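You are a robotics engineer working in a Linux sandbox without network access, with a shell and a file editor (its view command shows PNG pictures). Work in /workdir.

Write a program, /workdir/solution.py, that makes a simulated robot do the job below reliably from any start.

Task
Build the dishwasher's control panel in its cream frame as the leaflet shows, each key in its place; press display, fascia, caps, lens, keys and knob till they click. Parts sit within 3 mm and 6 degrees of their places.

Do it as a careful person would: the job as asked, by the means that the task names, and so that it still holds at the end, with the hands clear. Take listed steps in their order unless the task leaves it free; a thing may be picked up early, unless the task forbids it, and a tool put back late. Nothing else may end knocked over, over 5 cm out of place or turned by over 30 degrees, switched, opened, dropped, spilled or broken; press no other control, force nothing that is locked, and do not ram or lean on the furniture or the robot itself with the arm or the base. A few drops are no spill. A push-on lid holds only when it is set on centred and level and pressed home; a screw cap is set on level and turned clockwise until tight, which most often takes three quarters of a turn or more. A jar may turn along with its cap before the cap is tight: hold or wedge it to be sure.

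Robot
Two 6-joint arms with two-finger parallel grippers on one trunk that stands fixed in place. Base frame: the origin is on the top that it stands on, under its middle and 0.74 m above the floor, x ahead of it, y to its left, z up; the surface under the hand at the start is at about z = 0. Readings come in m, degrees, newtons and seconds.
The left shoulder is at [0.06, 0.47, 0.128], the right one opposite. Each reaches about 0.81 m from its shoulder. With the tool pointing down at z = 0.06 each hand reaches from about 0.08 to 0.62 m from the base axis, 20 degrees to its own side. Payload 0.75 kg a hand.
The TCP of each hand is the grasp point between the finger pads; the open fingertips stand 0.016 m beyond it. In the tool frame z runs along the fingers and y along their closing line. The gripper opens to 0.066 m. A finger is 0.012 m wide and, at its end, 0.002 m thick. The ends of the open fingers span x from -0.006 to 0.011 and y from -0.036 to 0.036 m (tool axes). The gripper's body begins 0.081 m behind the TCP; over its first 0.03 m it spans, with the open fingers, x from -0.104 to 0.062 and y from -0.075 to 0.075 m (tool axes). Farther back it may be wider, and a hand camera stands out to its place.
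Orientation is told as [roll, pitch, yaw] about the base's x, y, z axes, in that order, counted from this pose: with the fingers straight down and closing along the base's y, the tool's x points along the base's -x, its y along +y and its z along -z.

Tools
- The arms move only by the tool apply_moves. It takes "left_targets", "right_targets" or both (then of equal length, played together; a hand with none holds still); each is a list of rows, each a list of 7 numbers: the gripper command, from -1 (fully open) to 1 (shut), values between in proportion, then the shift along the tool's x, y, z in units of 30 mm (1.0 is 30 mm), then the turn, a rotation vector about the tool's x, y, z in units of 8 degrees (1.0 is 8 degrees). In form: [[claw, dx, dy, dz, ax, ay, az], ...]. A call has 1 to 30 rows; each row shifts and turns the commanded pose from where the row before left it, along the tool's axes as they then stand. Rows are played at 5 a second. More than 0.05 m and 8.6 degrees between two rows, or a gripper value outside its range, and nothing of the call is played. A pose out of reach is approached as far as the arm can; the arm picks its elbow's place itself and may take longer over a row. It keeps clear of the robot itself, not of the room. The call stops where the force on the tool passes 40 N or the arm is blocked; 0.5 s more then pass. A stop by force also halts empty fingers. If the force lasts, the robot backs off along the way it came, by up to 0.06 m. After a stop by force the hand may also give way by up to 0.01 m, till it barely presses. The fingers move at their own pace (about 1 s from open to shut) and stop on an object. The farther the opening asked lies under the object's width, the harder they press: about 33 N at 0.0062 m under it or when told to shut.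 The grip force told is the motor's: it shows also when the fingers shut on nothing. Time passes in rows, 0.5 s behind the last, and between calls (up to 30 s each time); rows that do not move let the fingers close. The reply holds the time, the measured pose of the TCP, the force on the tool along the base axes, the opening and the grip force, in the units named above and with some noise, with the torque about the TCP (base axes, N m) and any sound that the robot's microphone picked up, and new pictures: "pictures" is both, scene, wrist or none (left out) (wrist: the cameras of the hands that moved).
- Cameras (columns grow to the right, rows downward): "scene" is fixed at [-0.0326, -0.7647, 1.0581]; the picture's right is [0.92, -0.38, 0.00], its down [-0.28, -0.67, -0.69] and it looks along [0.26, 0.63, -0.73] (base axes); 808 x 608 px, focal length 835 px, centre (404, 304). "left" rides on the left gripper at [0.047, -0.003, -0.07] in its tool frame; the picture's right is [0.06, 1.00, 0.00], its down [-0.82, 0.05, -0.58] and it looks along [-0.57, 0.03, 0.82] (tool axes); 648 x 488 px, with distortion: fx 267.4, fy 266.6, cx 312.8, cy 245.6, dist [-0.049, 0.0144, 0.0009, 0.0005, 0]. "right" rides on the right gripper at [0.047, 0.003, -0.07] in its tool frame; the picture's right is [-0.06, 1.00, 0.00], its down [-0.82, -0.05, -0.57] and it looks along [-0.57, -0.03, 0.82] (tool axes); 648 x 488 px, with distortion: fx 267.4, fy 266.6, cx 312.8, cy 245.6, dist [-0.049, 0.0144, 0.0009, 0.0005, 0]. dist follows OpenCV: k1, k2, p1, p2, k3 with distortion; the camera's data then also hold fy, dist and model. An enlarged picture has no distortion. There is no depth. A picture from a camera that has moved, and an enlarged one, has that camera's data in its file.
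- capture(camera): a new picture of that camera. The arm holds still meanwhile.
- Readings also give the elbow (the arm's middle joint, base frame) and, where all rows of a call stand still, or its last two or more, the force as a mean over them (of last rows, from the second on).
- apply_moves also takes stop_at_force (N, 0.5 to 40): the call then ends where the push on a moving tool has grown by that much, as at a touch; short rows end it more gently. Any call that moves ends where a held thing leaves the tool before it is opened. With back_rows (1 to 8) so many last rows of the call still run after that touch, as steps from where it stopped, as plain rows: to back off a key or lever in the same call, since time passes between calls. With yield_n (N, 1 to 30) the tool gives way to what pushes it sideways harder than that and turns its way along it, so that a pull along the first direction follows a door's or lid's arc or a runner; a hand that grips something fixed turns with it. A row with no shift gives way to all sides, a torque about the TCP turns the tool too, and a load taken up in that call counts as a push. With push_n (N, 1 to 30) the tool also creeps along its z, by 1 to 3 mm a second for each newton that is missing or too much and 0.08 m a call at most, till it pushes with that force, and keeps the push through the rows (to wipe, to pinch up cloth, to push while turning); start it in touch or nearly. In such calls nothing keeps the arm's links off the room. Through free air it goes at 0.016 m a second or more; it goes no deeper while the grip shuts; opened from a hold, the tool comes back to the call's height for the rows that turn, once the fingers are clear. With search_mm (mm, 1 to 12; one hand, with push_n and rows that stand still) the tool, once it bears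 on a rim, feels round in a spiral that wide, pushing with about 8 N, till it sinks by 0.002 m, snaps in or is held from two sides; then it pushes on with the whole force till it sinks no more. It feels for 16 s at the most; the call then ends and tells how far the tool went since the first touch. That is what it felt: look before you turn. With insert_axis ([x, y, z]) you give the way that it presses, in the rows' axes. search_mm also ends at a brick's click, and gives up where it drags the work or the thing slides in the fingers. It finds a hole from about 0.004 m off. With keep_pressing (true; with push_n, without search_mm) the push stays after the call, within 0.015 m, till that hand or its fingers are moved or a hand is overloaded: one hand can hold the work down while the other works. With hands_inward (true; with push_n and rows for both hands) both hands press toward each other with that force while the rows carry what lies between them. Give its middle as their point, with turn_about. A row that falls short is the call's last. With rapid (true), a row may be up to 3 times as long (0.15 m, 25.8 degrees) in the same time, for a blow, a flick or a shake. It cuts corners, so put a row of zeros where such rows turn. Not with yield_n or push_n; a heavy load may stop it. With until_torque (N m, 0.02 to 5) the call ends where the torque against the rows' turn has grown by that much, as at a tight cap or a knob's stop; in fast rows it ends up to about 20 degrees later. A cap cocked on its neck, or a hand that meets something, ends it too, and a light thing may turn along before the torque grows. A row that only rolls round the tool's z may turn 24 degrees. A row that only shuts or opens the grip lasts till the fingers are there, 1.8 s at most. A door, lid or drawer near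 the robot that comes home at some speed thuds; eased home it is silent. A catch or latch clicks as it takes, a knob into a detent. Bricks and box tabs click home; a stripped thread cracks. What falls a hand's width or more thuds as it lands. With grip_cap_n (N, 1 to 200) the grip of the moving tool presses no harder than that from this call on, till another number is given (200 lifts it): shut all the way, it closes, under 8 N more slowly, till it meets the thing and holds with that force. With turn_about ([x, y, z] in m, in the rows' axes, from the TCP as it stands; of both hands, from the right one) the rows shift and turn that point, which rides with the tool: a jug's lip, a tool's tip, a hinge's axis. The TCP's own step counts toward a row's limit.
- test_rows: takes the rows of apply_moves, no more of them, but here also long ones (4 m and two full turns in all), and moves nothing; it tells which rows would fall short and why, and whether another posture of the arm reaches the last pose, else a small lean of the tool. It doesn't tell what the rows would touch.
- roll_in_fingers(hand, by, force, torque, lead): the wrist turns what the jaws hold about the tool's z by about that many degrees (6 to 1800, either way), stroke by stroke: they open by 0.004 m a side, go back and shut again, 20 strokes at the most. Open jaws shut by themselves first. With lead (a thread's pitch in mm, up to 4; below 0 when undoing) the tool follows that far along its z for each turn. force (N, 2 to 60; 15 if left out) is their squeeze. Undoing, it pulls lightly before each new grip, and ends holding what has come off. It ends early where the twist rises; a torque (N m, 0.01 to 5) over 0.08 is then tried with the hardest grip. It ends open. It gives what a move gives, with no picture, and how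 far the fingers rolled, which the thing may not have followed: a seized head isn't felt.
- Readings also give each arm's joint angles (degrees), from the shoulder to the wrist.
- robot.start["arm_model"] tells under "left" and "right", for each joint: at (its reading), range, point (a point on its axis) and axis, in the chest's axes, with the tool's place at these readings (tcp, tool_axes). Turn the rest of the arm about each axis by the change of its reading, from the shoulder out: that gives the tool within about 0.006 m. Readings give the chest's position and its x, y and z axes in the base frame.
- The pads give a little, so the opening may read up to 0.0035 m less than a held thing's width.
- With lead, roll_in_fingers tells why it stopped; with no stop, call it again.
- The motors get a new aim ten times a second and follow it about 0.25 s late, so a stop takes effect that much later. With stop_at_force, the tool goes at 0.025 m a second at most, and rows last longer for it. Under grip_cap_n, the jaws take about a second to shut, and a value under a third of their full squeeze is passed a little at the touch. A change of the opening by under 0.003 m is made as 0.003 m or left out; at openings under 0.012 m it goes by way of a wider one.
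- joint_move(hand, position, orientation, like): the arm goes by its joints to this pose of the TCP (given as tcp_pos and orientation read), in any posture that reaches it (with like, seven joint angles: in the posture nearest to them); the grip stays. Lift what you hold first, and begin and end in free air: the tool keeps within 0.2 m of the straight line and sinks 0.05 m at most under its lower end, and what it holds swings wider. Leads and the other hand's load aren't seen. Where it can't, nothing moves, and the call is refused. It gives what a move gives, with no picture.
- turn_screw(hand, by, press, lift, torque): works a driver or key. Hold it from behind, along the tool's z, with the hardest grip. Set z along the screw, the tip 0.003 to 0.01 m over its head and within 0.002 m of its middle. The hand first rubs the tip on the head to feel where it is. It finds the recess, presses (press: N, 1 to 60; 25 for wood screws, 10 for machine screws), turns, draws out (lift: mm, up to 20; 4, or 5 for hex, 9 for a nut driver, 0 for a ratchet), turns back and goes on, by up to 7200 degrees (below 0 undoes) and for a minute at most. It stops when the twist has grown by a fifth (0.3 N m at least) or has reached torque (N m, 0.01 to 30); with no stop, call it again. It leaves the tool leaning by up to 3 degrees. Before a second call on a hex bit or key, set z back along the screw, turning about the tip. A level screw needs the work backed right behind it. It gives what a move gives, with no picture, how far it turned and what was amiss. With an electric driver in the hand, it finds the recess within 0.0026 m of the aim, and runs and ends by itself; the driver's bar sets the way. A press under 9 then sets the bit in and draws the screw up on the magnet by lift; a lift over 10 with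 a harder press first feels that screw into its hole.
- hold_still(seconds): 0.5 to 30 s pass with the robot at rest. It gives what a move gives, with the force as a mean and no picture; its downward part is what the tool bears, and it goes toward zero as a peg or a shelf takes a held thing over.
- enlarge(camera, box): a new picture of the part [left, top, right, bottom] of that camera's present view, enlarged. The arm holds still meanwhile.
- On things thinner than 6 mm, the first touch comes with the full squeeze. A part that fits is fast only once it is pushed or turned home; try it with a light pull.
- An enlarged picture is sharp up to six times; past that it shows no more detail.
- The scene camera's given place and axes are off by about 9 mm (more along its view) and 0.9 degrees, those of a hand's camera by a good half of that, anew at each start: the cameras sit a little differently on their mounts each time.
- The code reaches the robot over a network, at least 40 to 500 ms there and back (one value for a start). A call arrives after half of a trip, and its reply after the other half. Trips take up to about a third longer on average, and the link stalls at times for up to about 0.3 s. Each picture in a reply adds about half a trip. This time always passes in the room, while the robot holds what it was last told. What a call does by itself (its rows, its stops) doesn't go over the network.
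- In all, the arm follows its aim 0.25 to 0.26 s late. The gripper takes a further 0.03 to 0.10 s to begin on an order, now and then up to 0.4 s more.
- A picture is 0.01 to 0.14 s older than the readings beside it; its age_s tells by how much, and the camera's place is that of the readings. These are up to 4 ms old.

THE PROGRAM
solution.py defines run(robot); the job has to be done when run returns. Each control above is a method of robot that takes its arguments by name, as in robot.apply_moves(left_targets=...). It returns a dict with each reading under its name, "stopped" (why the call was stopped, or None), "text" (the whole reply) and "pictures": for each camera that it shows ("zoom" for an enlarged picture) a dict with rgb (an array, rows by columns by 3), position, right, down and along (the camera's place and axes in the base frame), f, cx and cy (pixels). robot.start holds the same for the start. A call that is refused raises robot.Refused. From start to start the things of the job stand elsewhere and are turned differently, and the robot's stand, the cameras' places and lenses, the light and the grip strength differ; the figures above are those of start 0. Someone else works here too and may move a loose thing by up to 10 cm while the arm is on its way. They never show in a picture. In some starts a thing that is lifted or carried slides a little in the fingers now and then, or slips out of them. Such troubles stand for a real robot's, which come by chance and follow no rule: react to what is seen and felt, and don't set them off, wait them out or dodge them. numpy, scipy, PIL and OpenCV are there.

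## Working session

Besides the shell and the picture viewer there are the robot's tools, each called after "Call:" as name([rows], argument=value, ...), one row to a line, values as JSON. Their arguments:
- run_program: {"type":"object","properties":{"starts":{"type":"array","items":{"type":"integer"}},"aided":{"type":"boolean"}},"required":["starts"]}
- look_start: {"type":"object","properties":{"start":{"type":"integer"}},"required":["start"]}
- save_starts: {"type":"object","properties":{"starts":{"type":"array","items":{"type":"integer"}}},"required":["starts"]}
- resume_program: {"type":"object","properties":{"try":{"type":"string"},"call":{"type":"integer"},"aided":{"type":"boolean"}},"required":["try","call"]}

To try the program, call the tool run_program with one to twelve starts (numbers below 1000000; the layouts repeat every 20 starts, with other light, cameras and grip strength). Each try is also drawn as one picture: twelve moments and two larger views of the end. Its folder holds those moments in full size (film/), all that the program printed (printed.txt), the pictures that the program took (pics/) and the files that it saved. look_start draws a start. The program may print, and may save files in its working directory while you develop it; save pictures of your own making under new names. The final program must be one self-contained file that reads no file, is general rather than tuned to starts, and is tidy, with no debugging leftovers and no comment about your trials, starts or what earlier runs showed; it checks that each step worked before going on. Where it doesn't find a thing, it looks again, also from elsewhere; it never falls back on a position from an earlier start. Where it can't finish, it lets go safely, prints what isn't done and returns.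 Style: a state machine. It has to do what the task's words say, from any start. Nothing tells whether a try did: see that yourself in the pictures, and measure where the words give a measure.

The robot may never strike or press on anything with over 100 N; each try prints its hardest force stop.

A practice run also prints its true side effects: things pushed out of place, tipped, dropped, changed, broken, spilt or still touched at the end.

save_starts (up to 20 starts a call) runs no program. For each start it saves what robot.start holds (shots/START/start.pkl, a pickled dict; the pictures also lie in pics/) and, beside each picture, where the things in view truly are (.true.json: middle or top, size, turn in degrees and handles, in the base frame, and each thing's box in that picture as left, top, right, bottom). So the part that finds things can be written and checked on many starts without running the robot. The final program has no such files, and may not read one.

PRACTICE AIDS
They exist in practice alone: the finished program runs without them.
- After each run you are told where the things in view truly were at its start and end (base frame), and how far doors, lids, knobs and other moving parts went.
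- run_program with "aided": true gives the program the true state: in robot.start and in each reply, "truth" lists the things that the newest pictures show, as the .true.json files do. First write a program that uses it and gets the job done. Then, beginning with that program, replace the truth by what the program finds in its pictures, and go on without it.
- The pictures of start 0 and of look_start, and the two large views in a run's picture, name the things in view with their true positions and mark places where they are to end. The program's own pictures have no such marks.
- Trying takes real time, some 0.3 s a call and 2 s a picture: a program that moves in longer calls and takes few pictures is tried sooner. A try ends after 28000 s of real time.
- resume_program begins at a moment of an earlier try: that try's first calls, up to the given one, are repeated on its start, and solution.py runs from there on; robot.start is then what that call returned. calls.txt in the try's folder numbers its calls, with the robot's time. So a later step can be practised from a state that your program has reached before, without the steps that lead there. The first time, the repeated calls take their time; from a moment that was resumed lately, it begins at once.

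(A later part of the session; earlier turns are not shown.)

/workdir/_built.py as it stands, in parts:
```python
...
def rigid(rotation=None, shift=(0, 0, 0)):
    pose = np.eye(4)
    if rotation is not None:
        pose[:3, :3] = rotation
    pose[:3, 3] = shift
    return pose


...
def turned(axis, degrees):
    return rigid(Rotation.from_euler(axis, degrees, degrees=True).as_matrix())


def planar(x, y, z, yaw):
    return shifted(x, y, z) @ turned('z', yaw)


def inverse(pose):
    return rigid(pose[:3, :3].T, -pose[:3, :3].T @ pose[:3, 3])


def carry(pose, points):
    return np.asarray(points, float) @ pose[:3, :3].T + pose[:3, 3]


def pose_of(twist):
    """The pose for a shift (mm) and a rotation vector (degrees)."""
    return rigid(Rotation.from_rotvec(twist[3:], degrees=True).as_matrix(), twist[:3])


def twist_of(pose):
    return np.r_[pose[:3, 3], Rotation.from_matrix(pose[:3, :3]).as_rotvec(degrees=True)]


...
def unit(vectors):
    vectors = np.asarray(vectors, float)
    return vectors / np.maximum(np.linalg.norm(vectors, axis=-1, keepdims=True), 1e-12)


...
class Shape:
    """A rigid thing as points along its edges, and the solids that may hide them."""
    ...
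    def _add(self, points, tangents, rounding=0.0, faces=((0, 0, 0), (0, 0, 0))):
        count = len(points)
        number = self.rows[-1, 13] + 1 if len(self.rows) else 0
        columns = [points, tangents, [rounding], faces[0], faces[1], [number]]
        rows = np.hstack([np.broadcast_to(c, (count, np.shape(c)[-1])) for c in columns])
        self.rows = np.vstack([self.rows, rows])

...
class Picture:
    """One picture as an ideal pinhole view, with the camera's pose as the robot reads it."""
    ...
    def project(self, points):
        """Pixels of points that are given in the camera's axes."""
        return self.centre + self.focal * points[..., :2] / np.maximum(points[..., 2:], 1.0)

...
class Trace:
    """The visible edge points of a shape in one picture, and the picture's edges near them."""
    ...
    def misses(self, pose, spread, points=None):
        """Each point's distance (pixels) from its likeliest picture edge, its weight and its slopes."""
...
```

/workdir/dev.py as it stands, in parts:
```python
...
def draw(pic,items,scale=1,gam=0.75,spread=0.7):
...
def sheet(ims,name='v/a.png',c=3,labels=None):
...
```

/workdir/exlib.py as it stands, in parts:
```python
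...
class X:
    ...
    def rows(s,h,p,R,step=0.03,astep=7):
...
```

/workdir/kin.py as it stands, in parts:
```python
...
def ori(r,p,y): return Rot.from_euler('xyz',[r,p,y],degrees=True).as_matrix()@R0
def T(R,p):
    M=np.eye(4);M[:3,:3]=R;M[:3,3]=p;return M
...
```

View /workdir/start0/pics/000_scene.png

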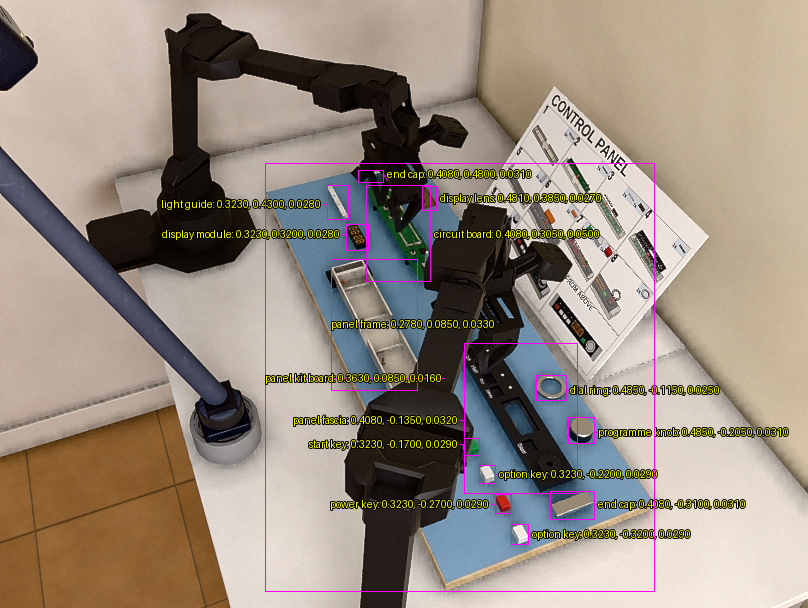

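```bash
cd /workdir && ls runs/* | head -60; ls v; cat shots/0/pics/*scene.true.json | python3 -c "
import json,sys
d=json.load(sys.stdin)
for t in (d if isinstance(d,list) else d.get('things',d)): print(t)
"; python3 -c "
import pickle
s=pickle.load(open('shots/0/start.pkl','rb'))
print(s.keys()); print(s['arm_model']); print(s['text'])
"
```

```text
runs/002_start1:
pics

runs/003_start0:
calls.txt
film
film.png
pics
printed.txt
solution.py

runs/004_start0:
calls.txt
film
film.png
log.pkl
pics
printed.txt
solution.py

runs/005_start0:
calls.txt
film
film.png
log.pkl
pics
printed.txt
solution.py

runs/006_start0:
calls.txt
film
film.png
pics
printed.txt
shots.pkl
solution.py

runs/007_start0:
calls.txt
film
film.png
pics
printed.txt
shots.pkl
solution.py
a.png
b.png
c.png
d.png
l1.png
l2.png
m.png
p.png
{'name': 'circuit board', 'centre': [0.408, 0.305, 0.05], 'size': [0.27, 0.046, 0.04], 'yaw': -90.0, 'tilt': 0, 'foot_top_z': [0.03, 0.07], 'box': [366, 185, 430, 281]}
{'name': 'light guide', 'centre': [0.323, 0.43, 0.028], 'size': [0.096, 0.009, 0.012], 'yaw': -90.0, 'tilt': 0, 'foot_top_z': [0.022, 0.034], 'box': [327, 185, 348, 219]}
{'name': 'dial ring', 'centre': [0.485, -0.115, 0.025], 'size': [0.046, 0.046, 0.006], 'yaw': -90.0, 'tilt': 0, 'foot_top_z': [0.022, 0.028], 'box': [536, 375, 566, 400]}
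{'name': 'display module', 'centre': [0.323, 0.32, 0.028], 'size': [0.056, 0.022, 0.011], 'yaw': -90.0, 'tilt': 0, 'foot_top_z': [0.022, 0.033], 'box': [346, 224, 368, 250]}
{'name': 'panel fascia', 'centre': [0.408, -0.135, 0.032], 'size': [0.279, 0.058, 0.02], 'yaw': -90.0, 'tilt': 0, 'foot_top_z': [0.022, 0.042], 'box': [464, 343, 577, 493]}
{'name': 'end cap', 'centre': [0.408, 0.48, 0.031], 'size': [0.02, 0.058, 0.017], 'yaw': -90.0, 'tilt': 0, 'foot_top_z': [0.022, 0.039], 'box': [358, 170, 383, 182]}
{'name': 'end cap', 'centre': [0.408, -0.31, 0.031], 'size': [0.02, 0.058, 0.017], 'yaw': -90.0, 'tilt': 0, 'foot_top_z': [0.022, 0.039], 'box': [550, 491, 594, 519]}
{'name': 'display lens', 'centre': [0.481, 0.385, 0.027], 'size': [0.066, 0.03, 0.009], 'yaw': -90.0, 'tilt': 0, 'foot_top_z': [0.022, 0.031], 'box': [422, 186, 436, 210]}
{'name': 'power key', 'centre': [0.323, -0.27, 0.029], 'size': [0.02, 0.014, 0.014], 'yaw': -90.0, 'tilt': 0, 'foot_top_z': [0.022, 0.036], 'box': [495, 494, 511, 513]}
{'name': 'option key', 'centre': [0.323, -0.12, 0.029], 'size': [0.02, 0.014, 0.014], 'yaw': -90.0, 'tilt': 0, 'foot_top_z': [0.022, 0.036]}
{'name': 'option key', 'centre': [0.323, -0.22, 0.029], 'size': [0.02, 0.014, 0.014], 'yaw': -90.0, 'tilt': 0, 'foot_top_z': [0.022, 0.036], 'box': [479, 465, 495, 483]}
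{'name': 'option key', 'centre': [0.323, -0.32, 0.029], 'size': [0.02, 0.014, 0.014], 'yaw': -90.0, 'tilt': 0, 'foot_top_z': [0.022, 0.036], 'box': [511, 524, 528, 544]}
{'name': 'start key', 'centre': [0.323, -0.17, 0.029], 'size': [0.02, 0.014, 0.014], 'yaw': -90.0, 'tilt': 0, 'foot_top_z': [0.022, 0.036], 'box': [464, 438, 479, 455]}
{'name': 'programme knob', 'centre': [0.485, -0.205, 0.031], 'size': [0.036, 0.036, 0.018], 'yaw': -90.0, 'tilt': 0, 'foot_top_z': [0.022, 0.04], 'box': [568, 417, 594, 443]}
{'name': 'panel frame', 'centre': [0.278, 0.085, 0.033], 'size': [0.32, 0.058, 0.022], 'yaw': -90.0, 'tilt': 0, 'foot_top_z': [0.022, 0.044], 'box': [331, 259, 417, 390]}
{'name': 'panel kit board', 'centre': [0.363, 0.085, 0.016], 'size': [0.86, 0.32, 0.031], 'yaw': -90.0, 'tilt': 0, 'foot_top_z': [0.0, 0.031], 'box': [265, 163, 654, 591]}
dict_keys(['stopped', 'text', 'clock', 'left_tcp_pos', 'left_orientation', 'left_force', 'left_ft_torque', 'left_opening', 'left_gripper_force', 'left_joint angles', 'left_elbow', 'right_tcp_pos', 'right_orientation', 'right_force', 'right_ft_torque', 'right_opening', 'right_gripper_force', 'right_joint angles', 'right_elbow', 'chest position', 'chest axes', 'pictures', 'arm_model'])
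{'left': {'at': [51.26, 12.66, 0.0, 72.41, 0.06, 95.83, 50.92], 'range': [[-175.0, 175.0], [-104.0, 70.0], [0.0, 0.0], [2.0, 178.0], [-175.0, 175.0], [-105.0, 126.0], [-175.0, 175.0]], 'point': [[0.06, 0.47, -0.048], [0.06, 0.47, 0.0], [0.06, 0.47, 0.0], [0.1375, 0.3734, 0.2797], [0.2622, 0.218, 0.2969], [0.3245, 0.1403, 0.3055], [0.3234, 0.1415, 0.2008]], 'axis': [[0.0, 0.0, -1.0], [0.78, 0.6258, 0.0], [0.0, 0.0, 0.0], [0.78, 0.6258, 0.0], [-0.6235, 0.7771, -0.086], [0.7801, 0.6257, -0.0011], [0.0107, -0.0115, 0.9999]], 'slides': [False, False, False, False, False, False, False], 'tcp': [0.3225, 0.1426, 0.1058], 'tool_axes': [[-0.9999, 0.0051, 0.0099], [0.0052, 0.9999, 0.0115], [-0.0099, 0.0115, -0.9999]]}, 'right': {'at': [51.08, 11.72, 0.0, 73.71, 0.03, 95.48, 50.75], 'range': [[-175.0, 175.0], [-104.0, 70.0], [0.0, 0.0], [2.0, 178.0], [-175.0, 175.0], [-105.0, 126.0], [-175.0, 175.0]], 'point': [[0.06, -0.47, -0.048], [0.06, -0.47, 0.0], [0.06, -0.47, 0.0], [0.1349, -0.3772, 0.2817], [0.2602, -0.2221, 0.2976], [0.3228, -0.1446, 0.3056], [0.3217, -0.1458, 0.2009]], 'axis': [[0.0, 0.0, 1.0], [-0.778, 0.6283, 0.0], [0.0, 0.0, 0.0], [-0.778, 0.6283, 0.0], [0.6263, 0.7755, 0.0797], [-0.778, 0.6283, 0.0005], [-0.0103, -0.012, -0.9999]], 'slides': [False, False, False, False, False, False, False], 'tcp': [0.3208, -0.147, 0.1059], 'tool_axes': [[-0.9999, -0.0048, 0.0096], [-0.005, 0.9999, -0.012], [-0.0095, -0.012, -0.9999]]}}
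clock: 0.0
left_tcp_pos: [0.3225, 0.1426, 0.2338]
left_orientation: [0.7, 0.6, -0.3]
left_force: [1.0, 0.3, 1.2]
left_ft_torque: [0.0, -0.02, 0.01]
left_opening: 0.066
left_gripper_force: 0.1
left_joint angles: [51.3, 12.7, 0.0, 72.4, 0.1, 95.8, 50.9]
left_elbow: [0.1381, 0.3729, 0.408]
right_tcp_pos: [0.3208, -0.1469, 0.2341]
right_orientation: [-0.7, 0.5, 0.3]
right_force: [-0.8, 0.1, 0.1]
right_ft_torque: [0.03, 0.01, 0.0]
right_opening: 0.066
right_gripper_force: 0.1
right_joint angles: [51.1, 11.7, 0.0, 73.7, 0.0, 95.5, 50.8]
right_elbow: [0.135, -0.3767, 0.4099]
chest position: [-0.0002, -0.0001, 0.1281]
chest axes: [[1.0, 0.0, 0.0], [0.0, 1.0, 0.0], [0.0, 0.0, 1.0]]
```

View /workdir/start0/pics/000_left.png

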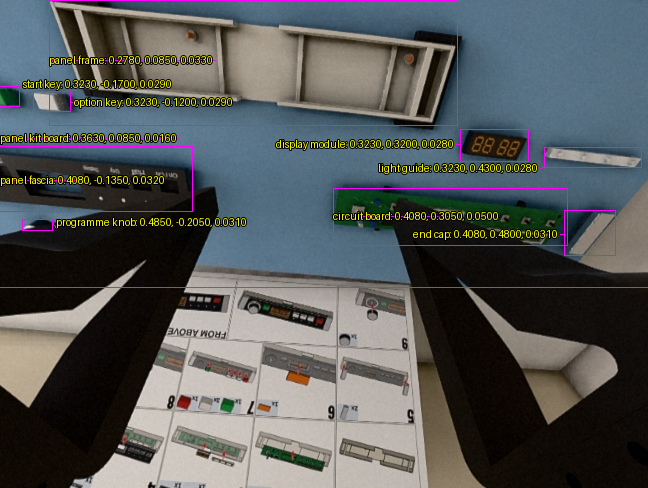

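View /workdir/start0/pics/000_right.png

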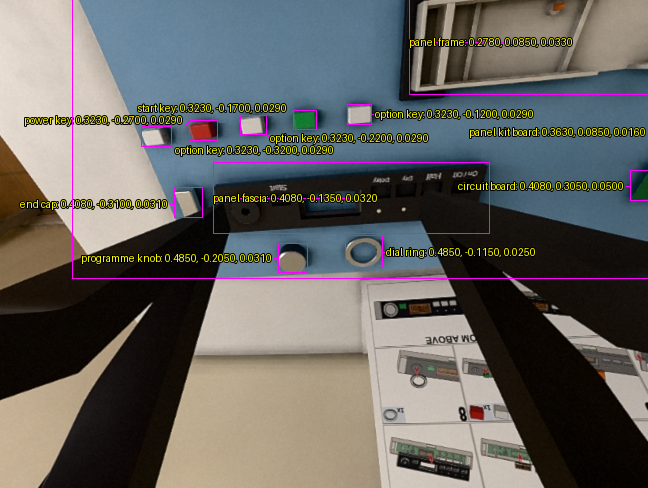

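```bash
cd /workdir && cat ex4.py && python3 -c "
from dev import *
S=pickle.load(open('runs/007_start0/shots.pkl','rb'))
for i,s in enumerate(S): print(i,s['hand'],s['name'],len(s['pics']),s['read'][s['hand']+'_opening'],[round(p['f']) for p in s['pics']])
sheet([draw(Picture(S[i]['pics'][k]),[],gam=0.55) for i,k in ((0,0),(2,0),(4,0),(0,1),(2,1),(4,1))])
"
```

```text
def run(robot):
    x=X(robot); out=[]
    y0=[t for t in robot.start['truth'] if t['name']=='panel frame'][0]['centre'][1]
    x.go('right',[0.32,-0.38,0.2],ori(0,0,0))
    x.go('left',[0.39,y0,0.075],ori(0,0,0))
    def series(h):
        for c in (-1,-0.4,0.2,0.6,1):
            r=x.call('apply_moves',**{h+'_targets':[[c,0,0,0,0,0,0]]*4},pictures='wrist')
            z=x.call('enlarge',camera=h,box=[190,130,450,325])
            out.append(dict(hand=h,name='f',pics=[r['pictures'][h],z['pictures']['zoom']],read={k:v for k,v in r.items() if k!='pictures'}))
            print(h,c,r[h+'_opening'],r[h+'_gripper_force'])
    series('left')
    x.go('left',[0.32,0.38,0.2],ori(0,0,0))
    x.go('right',[0.39,y0,0.075],ori(0,0,0)); series('right')
    x.claw['right']=0.5
    x.go('right',[0.33,-0.06,0.12],ori(0,0,0))
    x.go('left',[0.33,0.20,0.14],ori(0,0,0))
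    x.go('left',[0.33,0.08,0.12],Rot.from_euler('z',-90,degrees=True).as_matrix()@ori(0,-60,0))
    for yaw in (0,90):
        x.go('right',[0.33,-0.06,0.12],ori(0,0,yaw))
        r=x.call('capture',camera='left');z=x.zoomat('left',[0.33,-0.06,0.14],0.12,r['pictures']['left'])
        out.append(dict(hand='left',name='side',pics=[r['pictures']['left'],z['pictures']['zoom']]))
    pickle.dump(out,open('shots.pkl','wb'))
0 left f 2 0.066 [267, 653]
1 left f 2 0.046 [267, 653]
2 left f 2 0.026 [267, 653]
3 left f 2 0.013 [267, 653]
4 left f 2 0.0 [267, 653]
5 right f 2 0.066 [267, 653]
6 right f 2 0.046 [267, 653]
7 right f 2 0.026 [267, 653]
8 right f 2 0.013 [267, 653]
9 right f 2 0.0 [267, 653]Traceback (most recent call last):
  File "<string>", line 4, in <module>
    for i,s in enumerate(S): print(i,s['hand'],s['name'],len(s['pics']),s['read'][s['hand']+'_opening'],[round(p['f']) for p in s['pics']])
                                                                        ~^^^^^^^^
KeyError: 'read'
```

View /workdir/v/a.png

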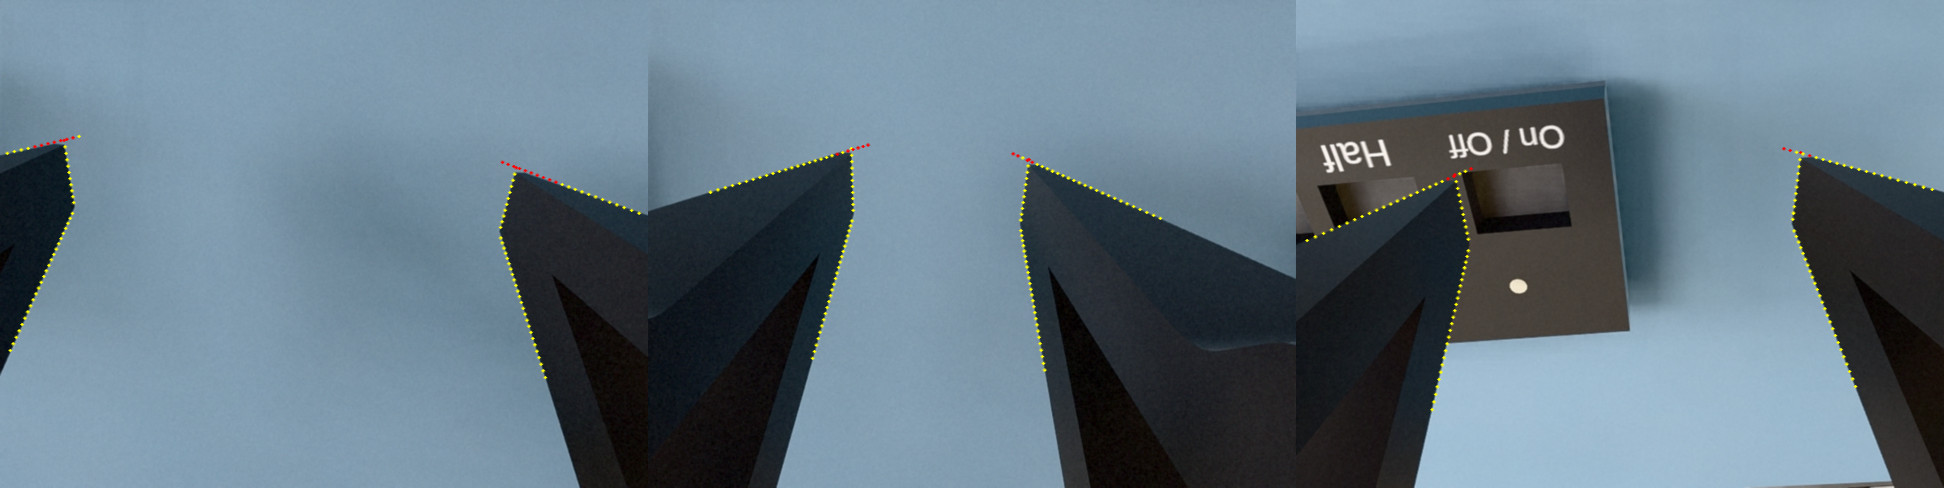

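```bash
cd /workdir && python3 -c "
from dev import *
S=pickle.load(open('runs/007_start0/shots.pkl','rb'))
sheet([draw(Picture(S[i]['pics'][k]),[],gam=0.5) for i,k in ((0,0),(2,0),(4,0),(3,1),(10,1),(11,1))])
"
```

```text
(no output)
```

View /workdir/v/a.png

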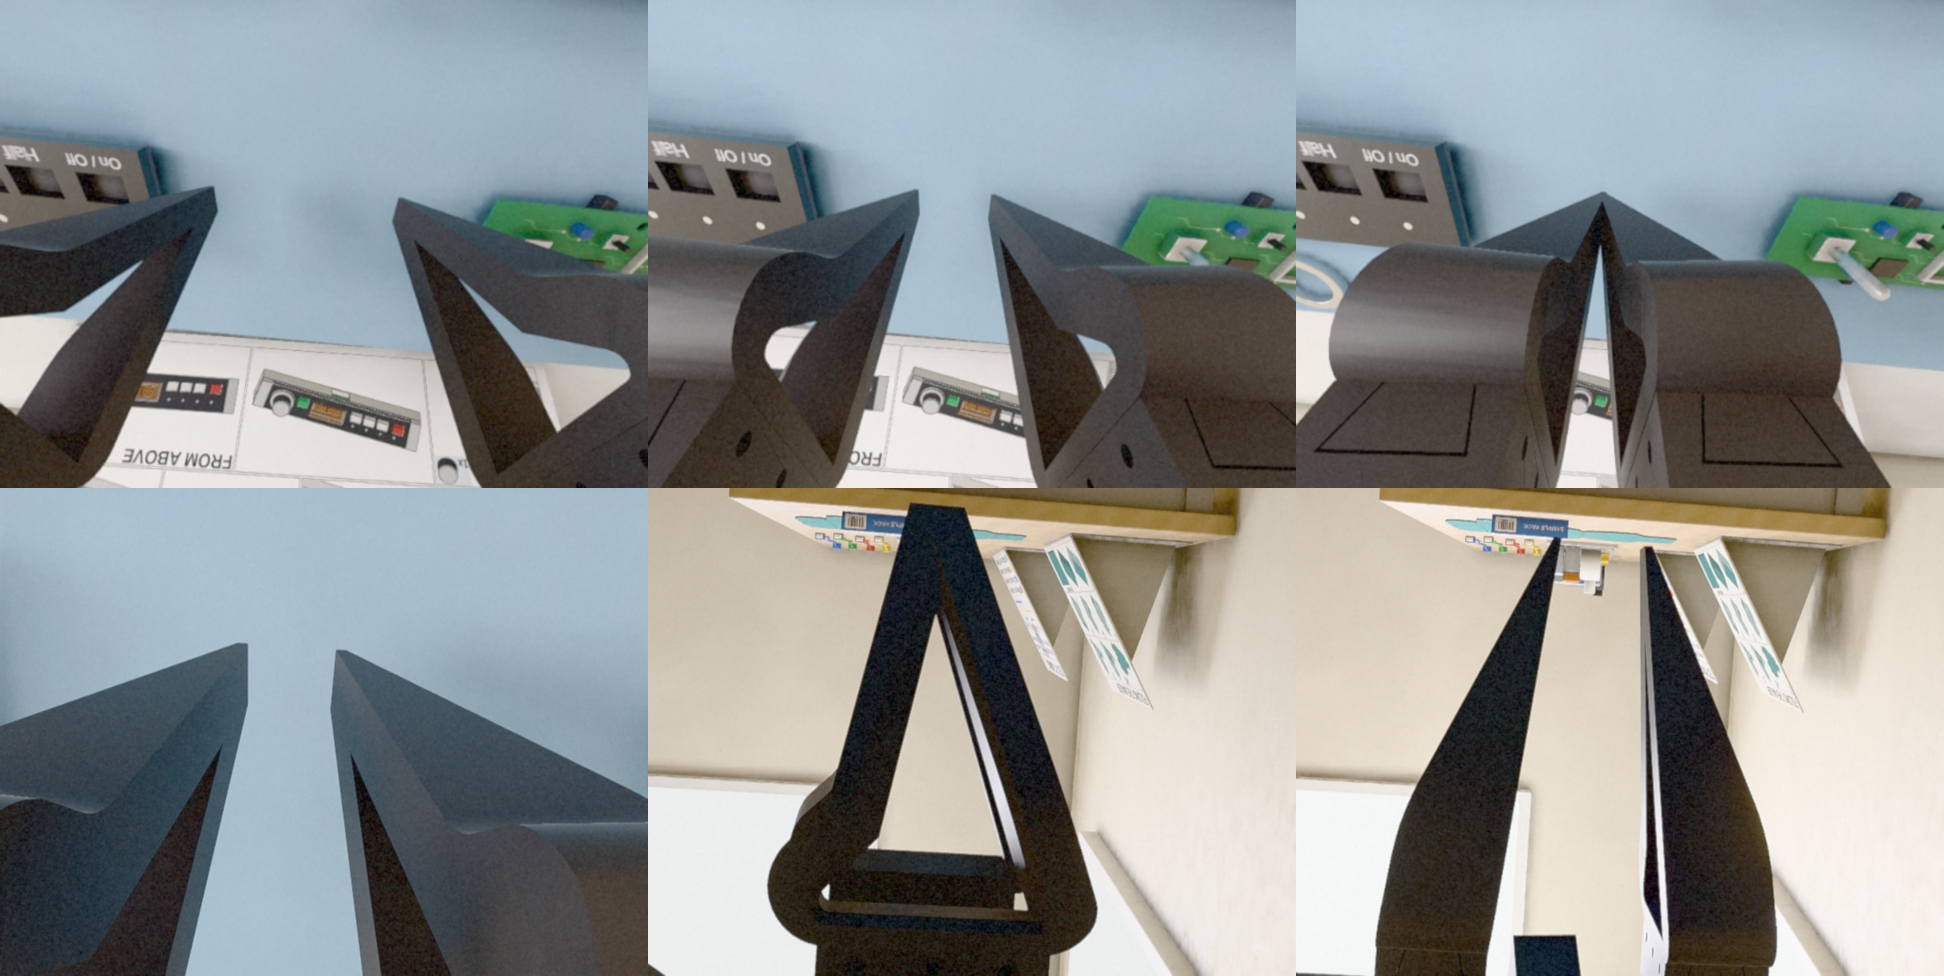

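```bash
cd /workdir && cat > fin2.py <<'E'
from dev import *
from kin import ori
np.set_printoptions(linewidth=200,suppress=True,precision=3)
S=pickle.load(open('runs/007_start0/shots.pkl','rb'))[:10]
CAL={'left':[3.6,2.5,-3.6,0.55,-0.2,-0.53],'right':[-5.23,-2.6,7.15,-0.14,0.5,0.7]}
def fing(p,w):
    s=Shape(1.0);g,t,a,a2,b,c,xa,wid=p
    for i in (-1,1):
        A=np.array([xa,i*(w/2+g),16]);B=np.array([xa-wid,i*(w/2+g),16]);A2=A+(0,i*t,0)
        for P,Q,n in ((A,B,10),(B,B+np.array([-a,i*a2,-1])*30,25),(A2,A2+np.array([b,i*c,-1])*22,20)):
            k=(np.arange(n)+1.)/(n+1); s._add(P+k[:,None]*(Q-P),unit(Q-P))
    return s
D=[]
for s in S:
    h=s['hand'];p=Picture(s['pics'][0]);z=Picture(s['pics'][1])
    tool=rigid(ori(*s['read'][h+'_orientation']),1000*np.array(s['read'][h+'_tcp_pos']))
    D.append((h,z,inverse(tool)@p.pose,s['read'][h+'_opening']*1000))
Mh={h:[d[2] for d in D if d[0]==h][0] for h in CAL}
N=8
x0=np.r_[0,1.2,0.348,0.099,0.25,0.45,10,12,np.zeros(12)];x=x0.copy()
def pose(x,h,z):
    k=N+6*(h=='right'); return z.pose@inverse(Mh[h]@pose_of(CAL[h])@pose_of(x[k:k+6]))
for reach in (40,30,20,15,12,8,6,4,3,3):
    TR=[(h,z,w,Trace(z,fing(x[:N],w),pose(x,h,z),reach)) for h,z,M,w in D if w>5]
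    sp=max(reach*0.4,0.6)
    def model(x): return np.concatenate([(z.project(carry(inverse(z.pose)@pose(x,h,z),fing(x[:N],w).rows[t.index,:3]))*t.normals).sum(1) for h,z,w,t in TR])
    base=[t.misses(pose(x,h,z),sp) for h,z,w,t in TR]
    m=np.concatenate([b[0] for b in base]);w_=np.concatenate([b[1] for b in base]);m0=model(x)
    J=np.array([(model(x+1e-5*e)-m0)/1e-5 for e in np.eye(N+12)]).T
    pr=1/np.r_[1,.5,.2,.1,.2,.2,5,1,[1.5,1.5,1.5,.1,.1,.3]*2]**2
    H=(J.T*w_)@J/4+np.diag(pr)
    x=x-np.linalg.solve(H,J.T@(w_*m)/4+pr*(x-x0))
    print(reach,x,np.sqrt((w_*m*m).sum()/w_.sum()).round(2),(w_>0.1).mean().round(2))
print(np.sqrt(np.diag(np.linalg.inv(H))))
sheet([draw(z,[(fing(x[:N],w),pose(x,h,z))]) for h,z,M,w in [D[0],D[3],D[6]]])
E
python3 fin2.py
```

```text
40 [-0.02   2.924  0.367  0.101  0.115  0.684  9.126 10.292 -0.118 -0.78   2.292  0.15   0.025  0.32  -0.451  0.623 -2.117 -0.144  0.156 -1.121] 7.81 1.0
30 [-0.054  1.877  0.364  0.102  0.189  0.392  9.093 10.245 -0.144 -0.586  2.116  0.136  0.036  0.302 -0.331  0.559 -2.151 -0.143  0.051 -0.758] 4.44 1.0
20 [-0.103  1.84   0.36   0.101  0.202  0.399  9.033 10.175 -0.159 -0.696  2.266  0.083  0.044  0.257 -0.4    0.248 -1.707 -0.079  0.079 -0.398] 1.79 1.0
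15 [-0.105  1.413  0.362  0.102  0.193  0.449  9.045 10.2   -0.151 -0.814  2.28  -0.01   0.038  0.251 -0.234  0.209 -1.513  0.005 -0.014 -0.192] 0.79 1.0
12 [-0.108  1.222  0.363  0.102  0.188  0.47   9.089 10.241 -0.15  -0.842  2.292 -0.027  0.037  0.254 -0.213  0.208 -1.479  0.022 -0.028 -0.17 ] 0.3 1.0
8 [-0.108  1.197  0.363  0.102  0.187  0.473  9.099 10.251 -0.151 -0.846  2.295 -0.028  0.037  0.254 -0.214  0.207 -1.474  0.023 -0.028 -0.172] 0.24 1.0
6 [-0.109  1.199  0.363  0.102  0.187  0.473  9.099 10.25  -0.151 -0.846  2.295 -0.027  0.037  0.254 -0.214  0.206 -1.473  0.023 -0.028 -0.172] 0.24 1.0
4 [-0.109  1.197  0.363  0.102  0.187  0.473  9.099 10.25  -0.151 -0.845  2.295 -0.027  0.037  0.254 -0.214  0.206 -1.473  0.023 -0.028 -0.172] 0.24 1.0
3 [-0.109  1.194  0.363  0.102  0.187  0.473  9.1   10.251 -0.151 -0.845  2.295 -0.027  0.037  0.254 -0.214  0.205 -1.473  0.022 -0.027 -0.173] 0.24 1.0
3 [-0.109  1.195  0.363  0.102  0.187  0.473  9.1   10.251 -0.151 -0.845  2.295 -0.027  0.037  0.254 -0.214  0.205 -1.473  0.022 -0.027 -0.173] 0.24 1.0
[0.038 0.363 0.01  0.003 0.014 0.036 1.052 0.17  0.155 0.863 0.608 0.094 0.08  0.049 0.142 0.855 0.615 0.094 0.078 0.048]
```

View /workdir/v/a.png

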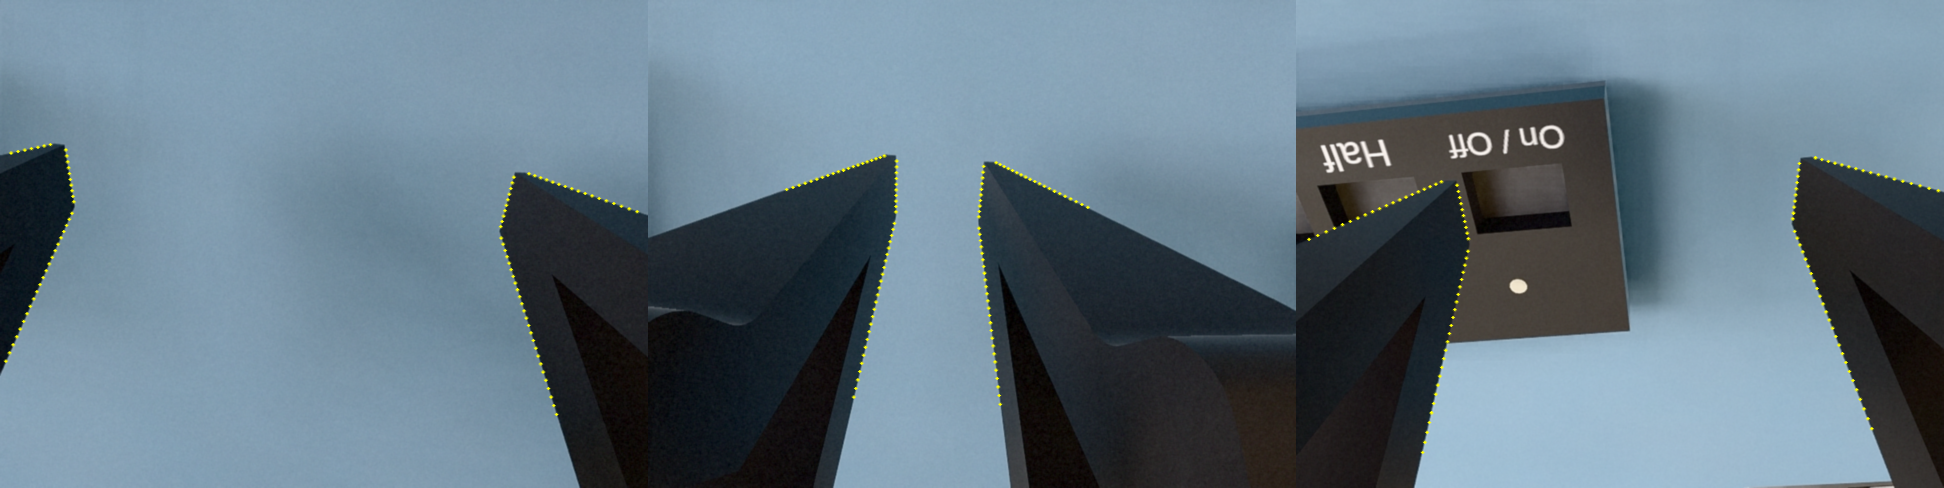

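```bash
cd /workdir && cat > src/c_chain.py <<'E'


# ---------------------------------------------------------------- kinematics

JOINTS = [0, 1, 3, 4, 5, 6]     # the listed joints that move
DOWN = turned('y', 180)         # the tool with its fingers straight down


class Chain:
    """The six joints of an arm; angles are in degrees."""

    def __init__(self, model, chest):
        self.home = np.array(model['at'])[JOINTS]
        self.limits = np.array(model['range'])[JOINTS]
        self.points = carry(chest, 1000 * np.array(model['point'])[JOINTS])
        self.axes = unit(np.array(model['axis'])[JOINTS]) @ chest[:3, :3].T
        axes = Rotation.from_matrix(np.array(model['tool_axes']).T).as_matrix()
        self.tool = chest @ rigid(axes, 1000 * np.array(model['tcp']))

    def pose_and_slopes(self, angles):
        """The tool's pose, and its shift and turn for each degree of each joint."""
        turns = Rotation.from_rotvec(self.axes * (angles - self.home)[:, None], degrees=True).as_matrix()
        pose, axes, points = np.eye(4), [], []
        for turn, axis, point in zip(turns, self.axes, self.points):
            axes.append(pose[:3, :3] @ axis)
            points.append(carry(pose, point))
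            pose = pose @ rigid(turn, point - turn @ point)
        pose = pose @ self.tool
        return pose, np.c_[np.radians(np.cross(axes, pose[:3, 3] - points)), axes].T

    def pose(self, angles):
        return self.pose_and_slopes(angles)[0]

    def solve(self, goal, angles):
        """The angles for a pose, found from nearby ones; None where the arm falls short."""
        angles = np.array(angles, float)
        for _ in range(40):
            pose, slopes = self.pose_and_slopes(angles)
            turn = twist_of(goal @ inverse(pose))[3:]
            step = np.linalg.lstsq(slopes, np.r_[goal[:3, 3] - pose[:3, 3], turn], rcond=1e-5)[0]
            angles += step * min(1, 20 / max(np.abs(step).max(), 1e-9))
            if np.abs(step).max() < 1e-3:
                return angles if np.abs(goal - pose).max() < 0.1 else None
        return None
E
cat > ex5.py <<'E'
def run(robot):
    st=robot.start; log=[]
    chest=rigid(np.array(st['chest axes']).T,1000*np.array(st['chest position']))
    D=np.array([0.22,0.7,0.45,0.2,0.2,0.2])
    rng=np.random.default_rng(1)
    for h,sg in (('left',1),):
        ch=Chain(st['arm_model'][h],chest)
        def read(r): return rigid(Rotation.from_euler('xyz',r[h+'_orientation'],degrees=True).as_matrix(),1000*np.array(r[h+'_tcp_pos']))@DOWN
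        def play(aim,poses):
            rows=[]
            for p in poses:
                t=twist_of(inverse(aim)@p); rows.append([0.0]+[float(v) for v in t/[30,30,30,8,8,8]]); aim=p
            return robot.apply_moves(**{h+'_targets':rows})
        q=ch.home; aim=read(st)
        g=planar(300,sg*150,150,90)@DOWN; q1=ch.solve(g,q)
        r=play(aim,[ch.pose(q+(q1-q)*k/20) for k in range(1,21)]); aim=g; q=ch.solve(read(r),q1)
        for name,A in (('one',[1,1,1,0]),('d1',[1.5,-1.35,1.2,-1.1,1,-0.9,0.8,-0.7,0]),('d2',np.repeat([1.4,-1.25,1.1,-1.0,0.9,-0.8,0.7,0],2)),('big',[2.2,-2,1.8,-1.6,1.45,-1.3,1.15,-1,0.85,-0.7,0])):
            E=[]
            for t in range(5):
                g=planar(*(np.array([300,sg*100,120])+rng.uniform(-15,15,3)),90+rng.uniform(-3,3))@DOWN; qg=ch.solve(g,q); row=[]
                for it in range(3):
                    s=np.sign(qg-q)
                    if name=='one': s=s*(np.abs(qg-q)>0.02)
                    r=play(aim,[g]*(2 if it==0 else 0)+[ch.pose(qg+a*s*D) for a in A])
                    aim=read(r); q0=q; q=ch.solve(aim,q); e=twist_of(inverse(g)@aim); row.append(e); log.append((name,it,qg-q0,q-qg,e))
                r=robot.hold_still(seconds=3); row.append(twist_of(inverse(aim)@read(r))); aim=read(r)
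                E.append(row)
            print(name); print(np.sqrt((np.array(E)**2).mean(0)).round(2))
        # raw hysteresis
        for j,amp in ((0,1.),(1,2.),(2,2.),(3,1.),(4,1.),(5,1.)):
            qa=ch.solve(aim,q); out=[]
            for a in (1,-1,1,0):
                p=ch.pose(qa+a*amp*np.eye(6)[j]); r=play(aim,[p,p,p]); aim=p; out.append((ch.solve(read(r),q)-qa)[j]-a*amp)
            print(j,np.round(out,2))
    import pickle; pickle.dump(log,open('log.pkl','wb'))
E
cat src/*.py ex5.py > solution.py
```

```text
(no output)
```

Call:
run_program(starts=[0,1,2])

```text
start 0: the program crashed; ended at 5 s after 2 calls; force stops 0; side effects: none; picture: runs/008_start0/film.png
truly, at the start (base frame, m): circuit board middle [0.408, 0.305, 0.05], turned -90.0 degrees; light guide middle [0.323, 0.43, 0.028], turned -90.0 degrees; dial ring middle [0.485, -0.115, 0.025], turned -90.0 degrees; display module middle [0.323, 0.32, 0.028], turned -90.0 degrees; panel fascia middle [0.408, -0.135, 0.032], turned -90.0 degrees; end cap middle [0.408, 0.48, 0.031], turned -90.0 degrees; end cap middle [0.408, -0.31, 0.031], turned -90.0 degrees; display lens middle [0.481, 0.385, 0.027], turned -90.0 degrees; power key middle [0.323, -0.27, 0.029], turned -90.0 degrees; option key middle [0.323, -0.12, 0.029], turned -90.0 degrees; option key middle [0.323, -0.22, 0.029], turned -90.0 degrees; option key middle [0.323, -0.32, 0.029], turned -90.0 degrees; start key middle [0.323, -0.17, 0.029], turned -90.0 degrees; programme knob middle [0.485, -0.205, 0.031], turned -90.0 degrees; panel frame middle [0.278, 0.085, 0.033], turned -90.0 degrees; panel kit board middle [0.363, 0.085, 0.016], turned -90.0 degrees
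truly, at the end (base frame, m): circuit board middle [0.408, 0.305, 0.05], turned -90.0 degrees; light guide middle [0.323, 0.43, 0.028], turned -90.0 degrees; dial ring middle [0.485, -0.115, 0.025], turned -90.0 degrees; display module middle [0.323, 0.32, 0.028], turned -90.0 degrees; panel fascia middle [0.408, -0.135, 0.032], turned -90.0 degrees; end cap middle [0.408, 0.48, 0.031], turned -90.0 degrees; end cap middle [0.408, -0.31, 0.031], turned -90.0 degrees; display lens middle [0.481, 0.385, 0.027], turned -90.0 degrees; power key middle [0.323, -0.27, 0.029], turned -90.0 degrees; option key middle [0.323, -0.12, 0.029], turned -90.0 degrees; option key middle [0.323, -0.22, 0.029], turned -90.0 degrees; option key middle [0.323, -0.32, 0.029], turned -90.0 degrees; start key middle [0.323, -0.17, 0.029], turned -90.0 degrees; programme knob middle [0.485, -0.205, 0.031], turned -90.0 degrees; panel frame middle [0.278, 0.085, 0.033], turned -90.0 degrees; panel kit board middle [0.363, 0.085, 0.016], turned -90.0 degrees
Traceback (most recent call last):
  File "solution.py", line 361, in run
    r=play(aim,[g]*(2 if it==0 else 0)+[ch.pose(qg+a*s*D) for a in A])
  File "solution.py", line 350, in play
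    return robot.apply_moves(**{h+'_targets':rows})
           ~~~~~~~~~~~~~~~~~^^^^^^^^^^^^^^^^^^^^^^^
Refused: row 1 steps farther than a row can; nothing moved

start 1: the program crashed; ended at 5 s after 2 calls; force stops 0; side effects: none; picture: runs/008_start1/film.png
truly, at the start (base frame, m): circuit board middle [0.408, 0.255, 0.05], turned -90.0 degrees; light guide middle [0.323, 0.38, 0.028], turned -90.0 degrees; dial ring middle [0.485, -0.165, 0.025], turned -90.0 degrees; display module middle [0.323, 0.27, 0.028], turned -90.0 degrees; panel fascia middle [0.408, -0.185, 0.032], turned -90.0 degrees; end cap middle [0.408, 0.43, 0.031], turned -90.0 degrees; end cap middle [0.408, -0.36, 0.031], turned -90.0 degrees; display lens middle [0.481, 0.335, 0.027], turned -90.0 degrees; power key middle [0.323, -0.32, 0.029], turned -90.0 degrees; option key middle [0.323, -0.17, 0.029], turned -90.0 degrees; option key middle [0.323, -0.27, 0.029], turned -90.0 degrees; option key middle [0.323, -0.37, 0.029], turned -90.0 degrees; start key middle [0.323, -0.22, 0.029], turned -90.0 degrees; programme knob middle [0.485, -0.255, 0.031], turned -90.0 degrees; panel frame middle [0.278, 0.035, 0.033], turned -90.0 degrees; panel kit board middle [0.363, 0.035, 0.016], turned -90.0 degrees
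truly, at the end (base frame, m): circuit board middle [0.408, 0.255, 0.05], turned -90.0 degrees; light guide middle [0.323, 0.38, 0.028], turned -90.0 degrees; dial ring middle [0.485, -0.165, 0.025], turned -90.0 degrees; display module middle [0.323, 0.27, 0.028], turned -90.0 degrees; panel fascia middle [0.408, -0.185, 0.032], turned -90.0 degrees; end cap middle [0.408, 0.43, 0.031], turned -90.0 degrees; end cap middle [0.408, -0.36, 0.031], turned -90.0 degrees; display lens middle [0.481, 0.335, 0.027], turned -90.0 degrees; power key middle [0.323, -0.32, 0.029], turned -90.0 degrees; option key middle [0.323, -0.17, 0.029], turned -90.0 degrees; option key middle [0.323, -0.27, 0.029], turned -90.0 degrees; option key middle [0.323, -0.37, 0.029], turned -90.0 degrees; start key middle [0.323, -0.22, 0.029], turned -90.0 degrees; programme knob middle [0.485, -0.255, 0.031], turned -90.0 degrees; panel frame middle [0.278, 0.035, 0.033], turned -90.0 degrees; panel kit board middle [0.363, 0.035, 0.016], turned -90.0 degrees
Traceback (most recent call last):
  File "solution.py", line 361, in run
    r=play(aim,[g]*(2 if it==0 else 0)+[ch.pose(qg+a*s*D) for a in A])
  File "solution.py", line 350, in play
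    return robot.apply_moves(**{h+'_targets':rows})
           ~~~~~~~~~~~~~~~~~^^^^^^^^^^^^^^^^^^^^^^^
Refused: row 1 steps farther than a row can; nothing moved

start 2: the program crashed; ended at 5 s after 2 calls; force stops 0; side effects: none; picture: runs/008_start2/film.png
truly, at the start (base frame, m): circuit board middle [0.408, 0.205, 0.05], turned -90.0 degrees; light guide middle [0.323, 0.33, 0.028], turned -90.0 degrees; dial ring middle [0.485, -0.215, 0.025], turned -90.0 degrees; display module middle [0.323, 0.22, 0.028], turned -90.0 degrees; panel fascia middle [0.408, -0.235, 0.032], turned -90.0 degrees; end cap middle [0.408, 0.38, 0.031], turned -90.0 degrees; end cap middle [0.408, -0.41, 0.031], turned -90.0 degrees; display lens middle [0.481, 0.285, 0.027], turned -90.0 degrees; power key middle [0.323, -0.37, 0.029], turned -90.0 degrees; option key middle [0.323, -0.22, 0.029], turned -90.0 degrees; option key middle [0.323, -0.32, 0.029], turned -90.0 degrees; option key middle [0.323, -0.42, 0.029], turned -90.0 degrees; start key middle [0.323, -0.27, 0.029], turned -90.0 degrees; programme knob middle [0.485, -0.305, 0.031], turned -90.0 degrees; panel frame middle [0.278, -0.015, 0.033], turned -90.0 degrees; panel kit board middle [0.363, -0.015, 0.016], turned -90.0 degrees
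truly, at the end (base frame, m): circuit board middle [0.408, 0.205, 0.05], turned -90.0 degrees; light guide middle [0.323, 0.33, 0.028], turned -90.0 degrees; dial ring middle [0.485, -0.215, 0.025], turned -90.0 degrees; display module middle [0.323, 0.22, 0.028], turned -90.0 degrees; panel fascia middle [0.408, -0.235, 0.032], turned -90.0 degrees; end cap middle [0.408, 0.38, 0.031], turned -90.0 degrees; end cap middle [0.408, -0.41, 0.031], turned -90.0 degrees; display lens middle [0.481, 0.285, 0.027], turned -90.0 degrees; power key middle [0.323, -0.37, 0.029], turned -90.0 degrees; option key middle [0.323, -0.22, 0.029], turned -90.0 degrees; option key middle [0.323, -0.32, 0.029], turned -90.0 degrees; option key middle [0.323, -0.42, 0.029], turned -90.0 degrees; start key middle [0.323, -0.27, 0.029], turned -90.0 degrees; programme knob middle [0.485, -0.305, 0.031], turned -90.0 degrees; panel frame middle [0.278, -0.015, 0.033], turned -90.0 degrees; panel kit board middle [0.363, -0.015, 0.016], turned -90.0 degrees
Traceback (most recent call last):
  File "solution.py", line 361, in run
    r=play(aim,[g]*(2 if it==0 else 0)+[ch.pose(qg+a*s*D) for a in A])
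  File "solution.py", line 350, in play
    return robot.apply_moves(**{h+'_targets':rows})
           ~~~~~~~~~~~~~~~~~^^^^^^^^^^^^^^^^^^^^^^^
Refused: row 1 steps farther than a row can; nothing moved
```

```bash
cd /workdir && sed -i 's/g=planar(300,sg\*150,150,90)@DOWN/g=planar(300,sg*100,120,90)@DOWN/; s/rng.uniform(-15,15,3)/rng.uniform(-12,12,3)/' ex5.py && cat src/*.py ex5.py > solution.py
```

```text
(no output)
```

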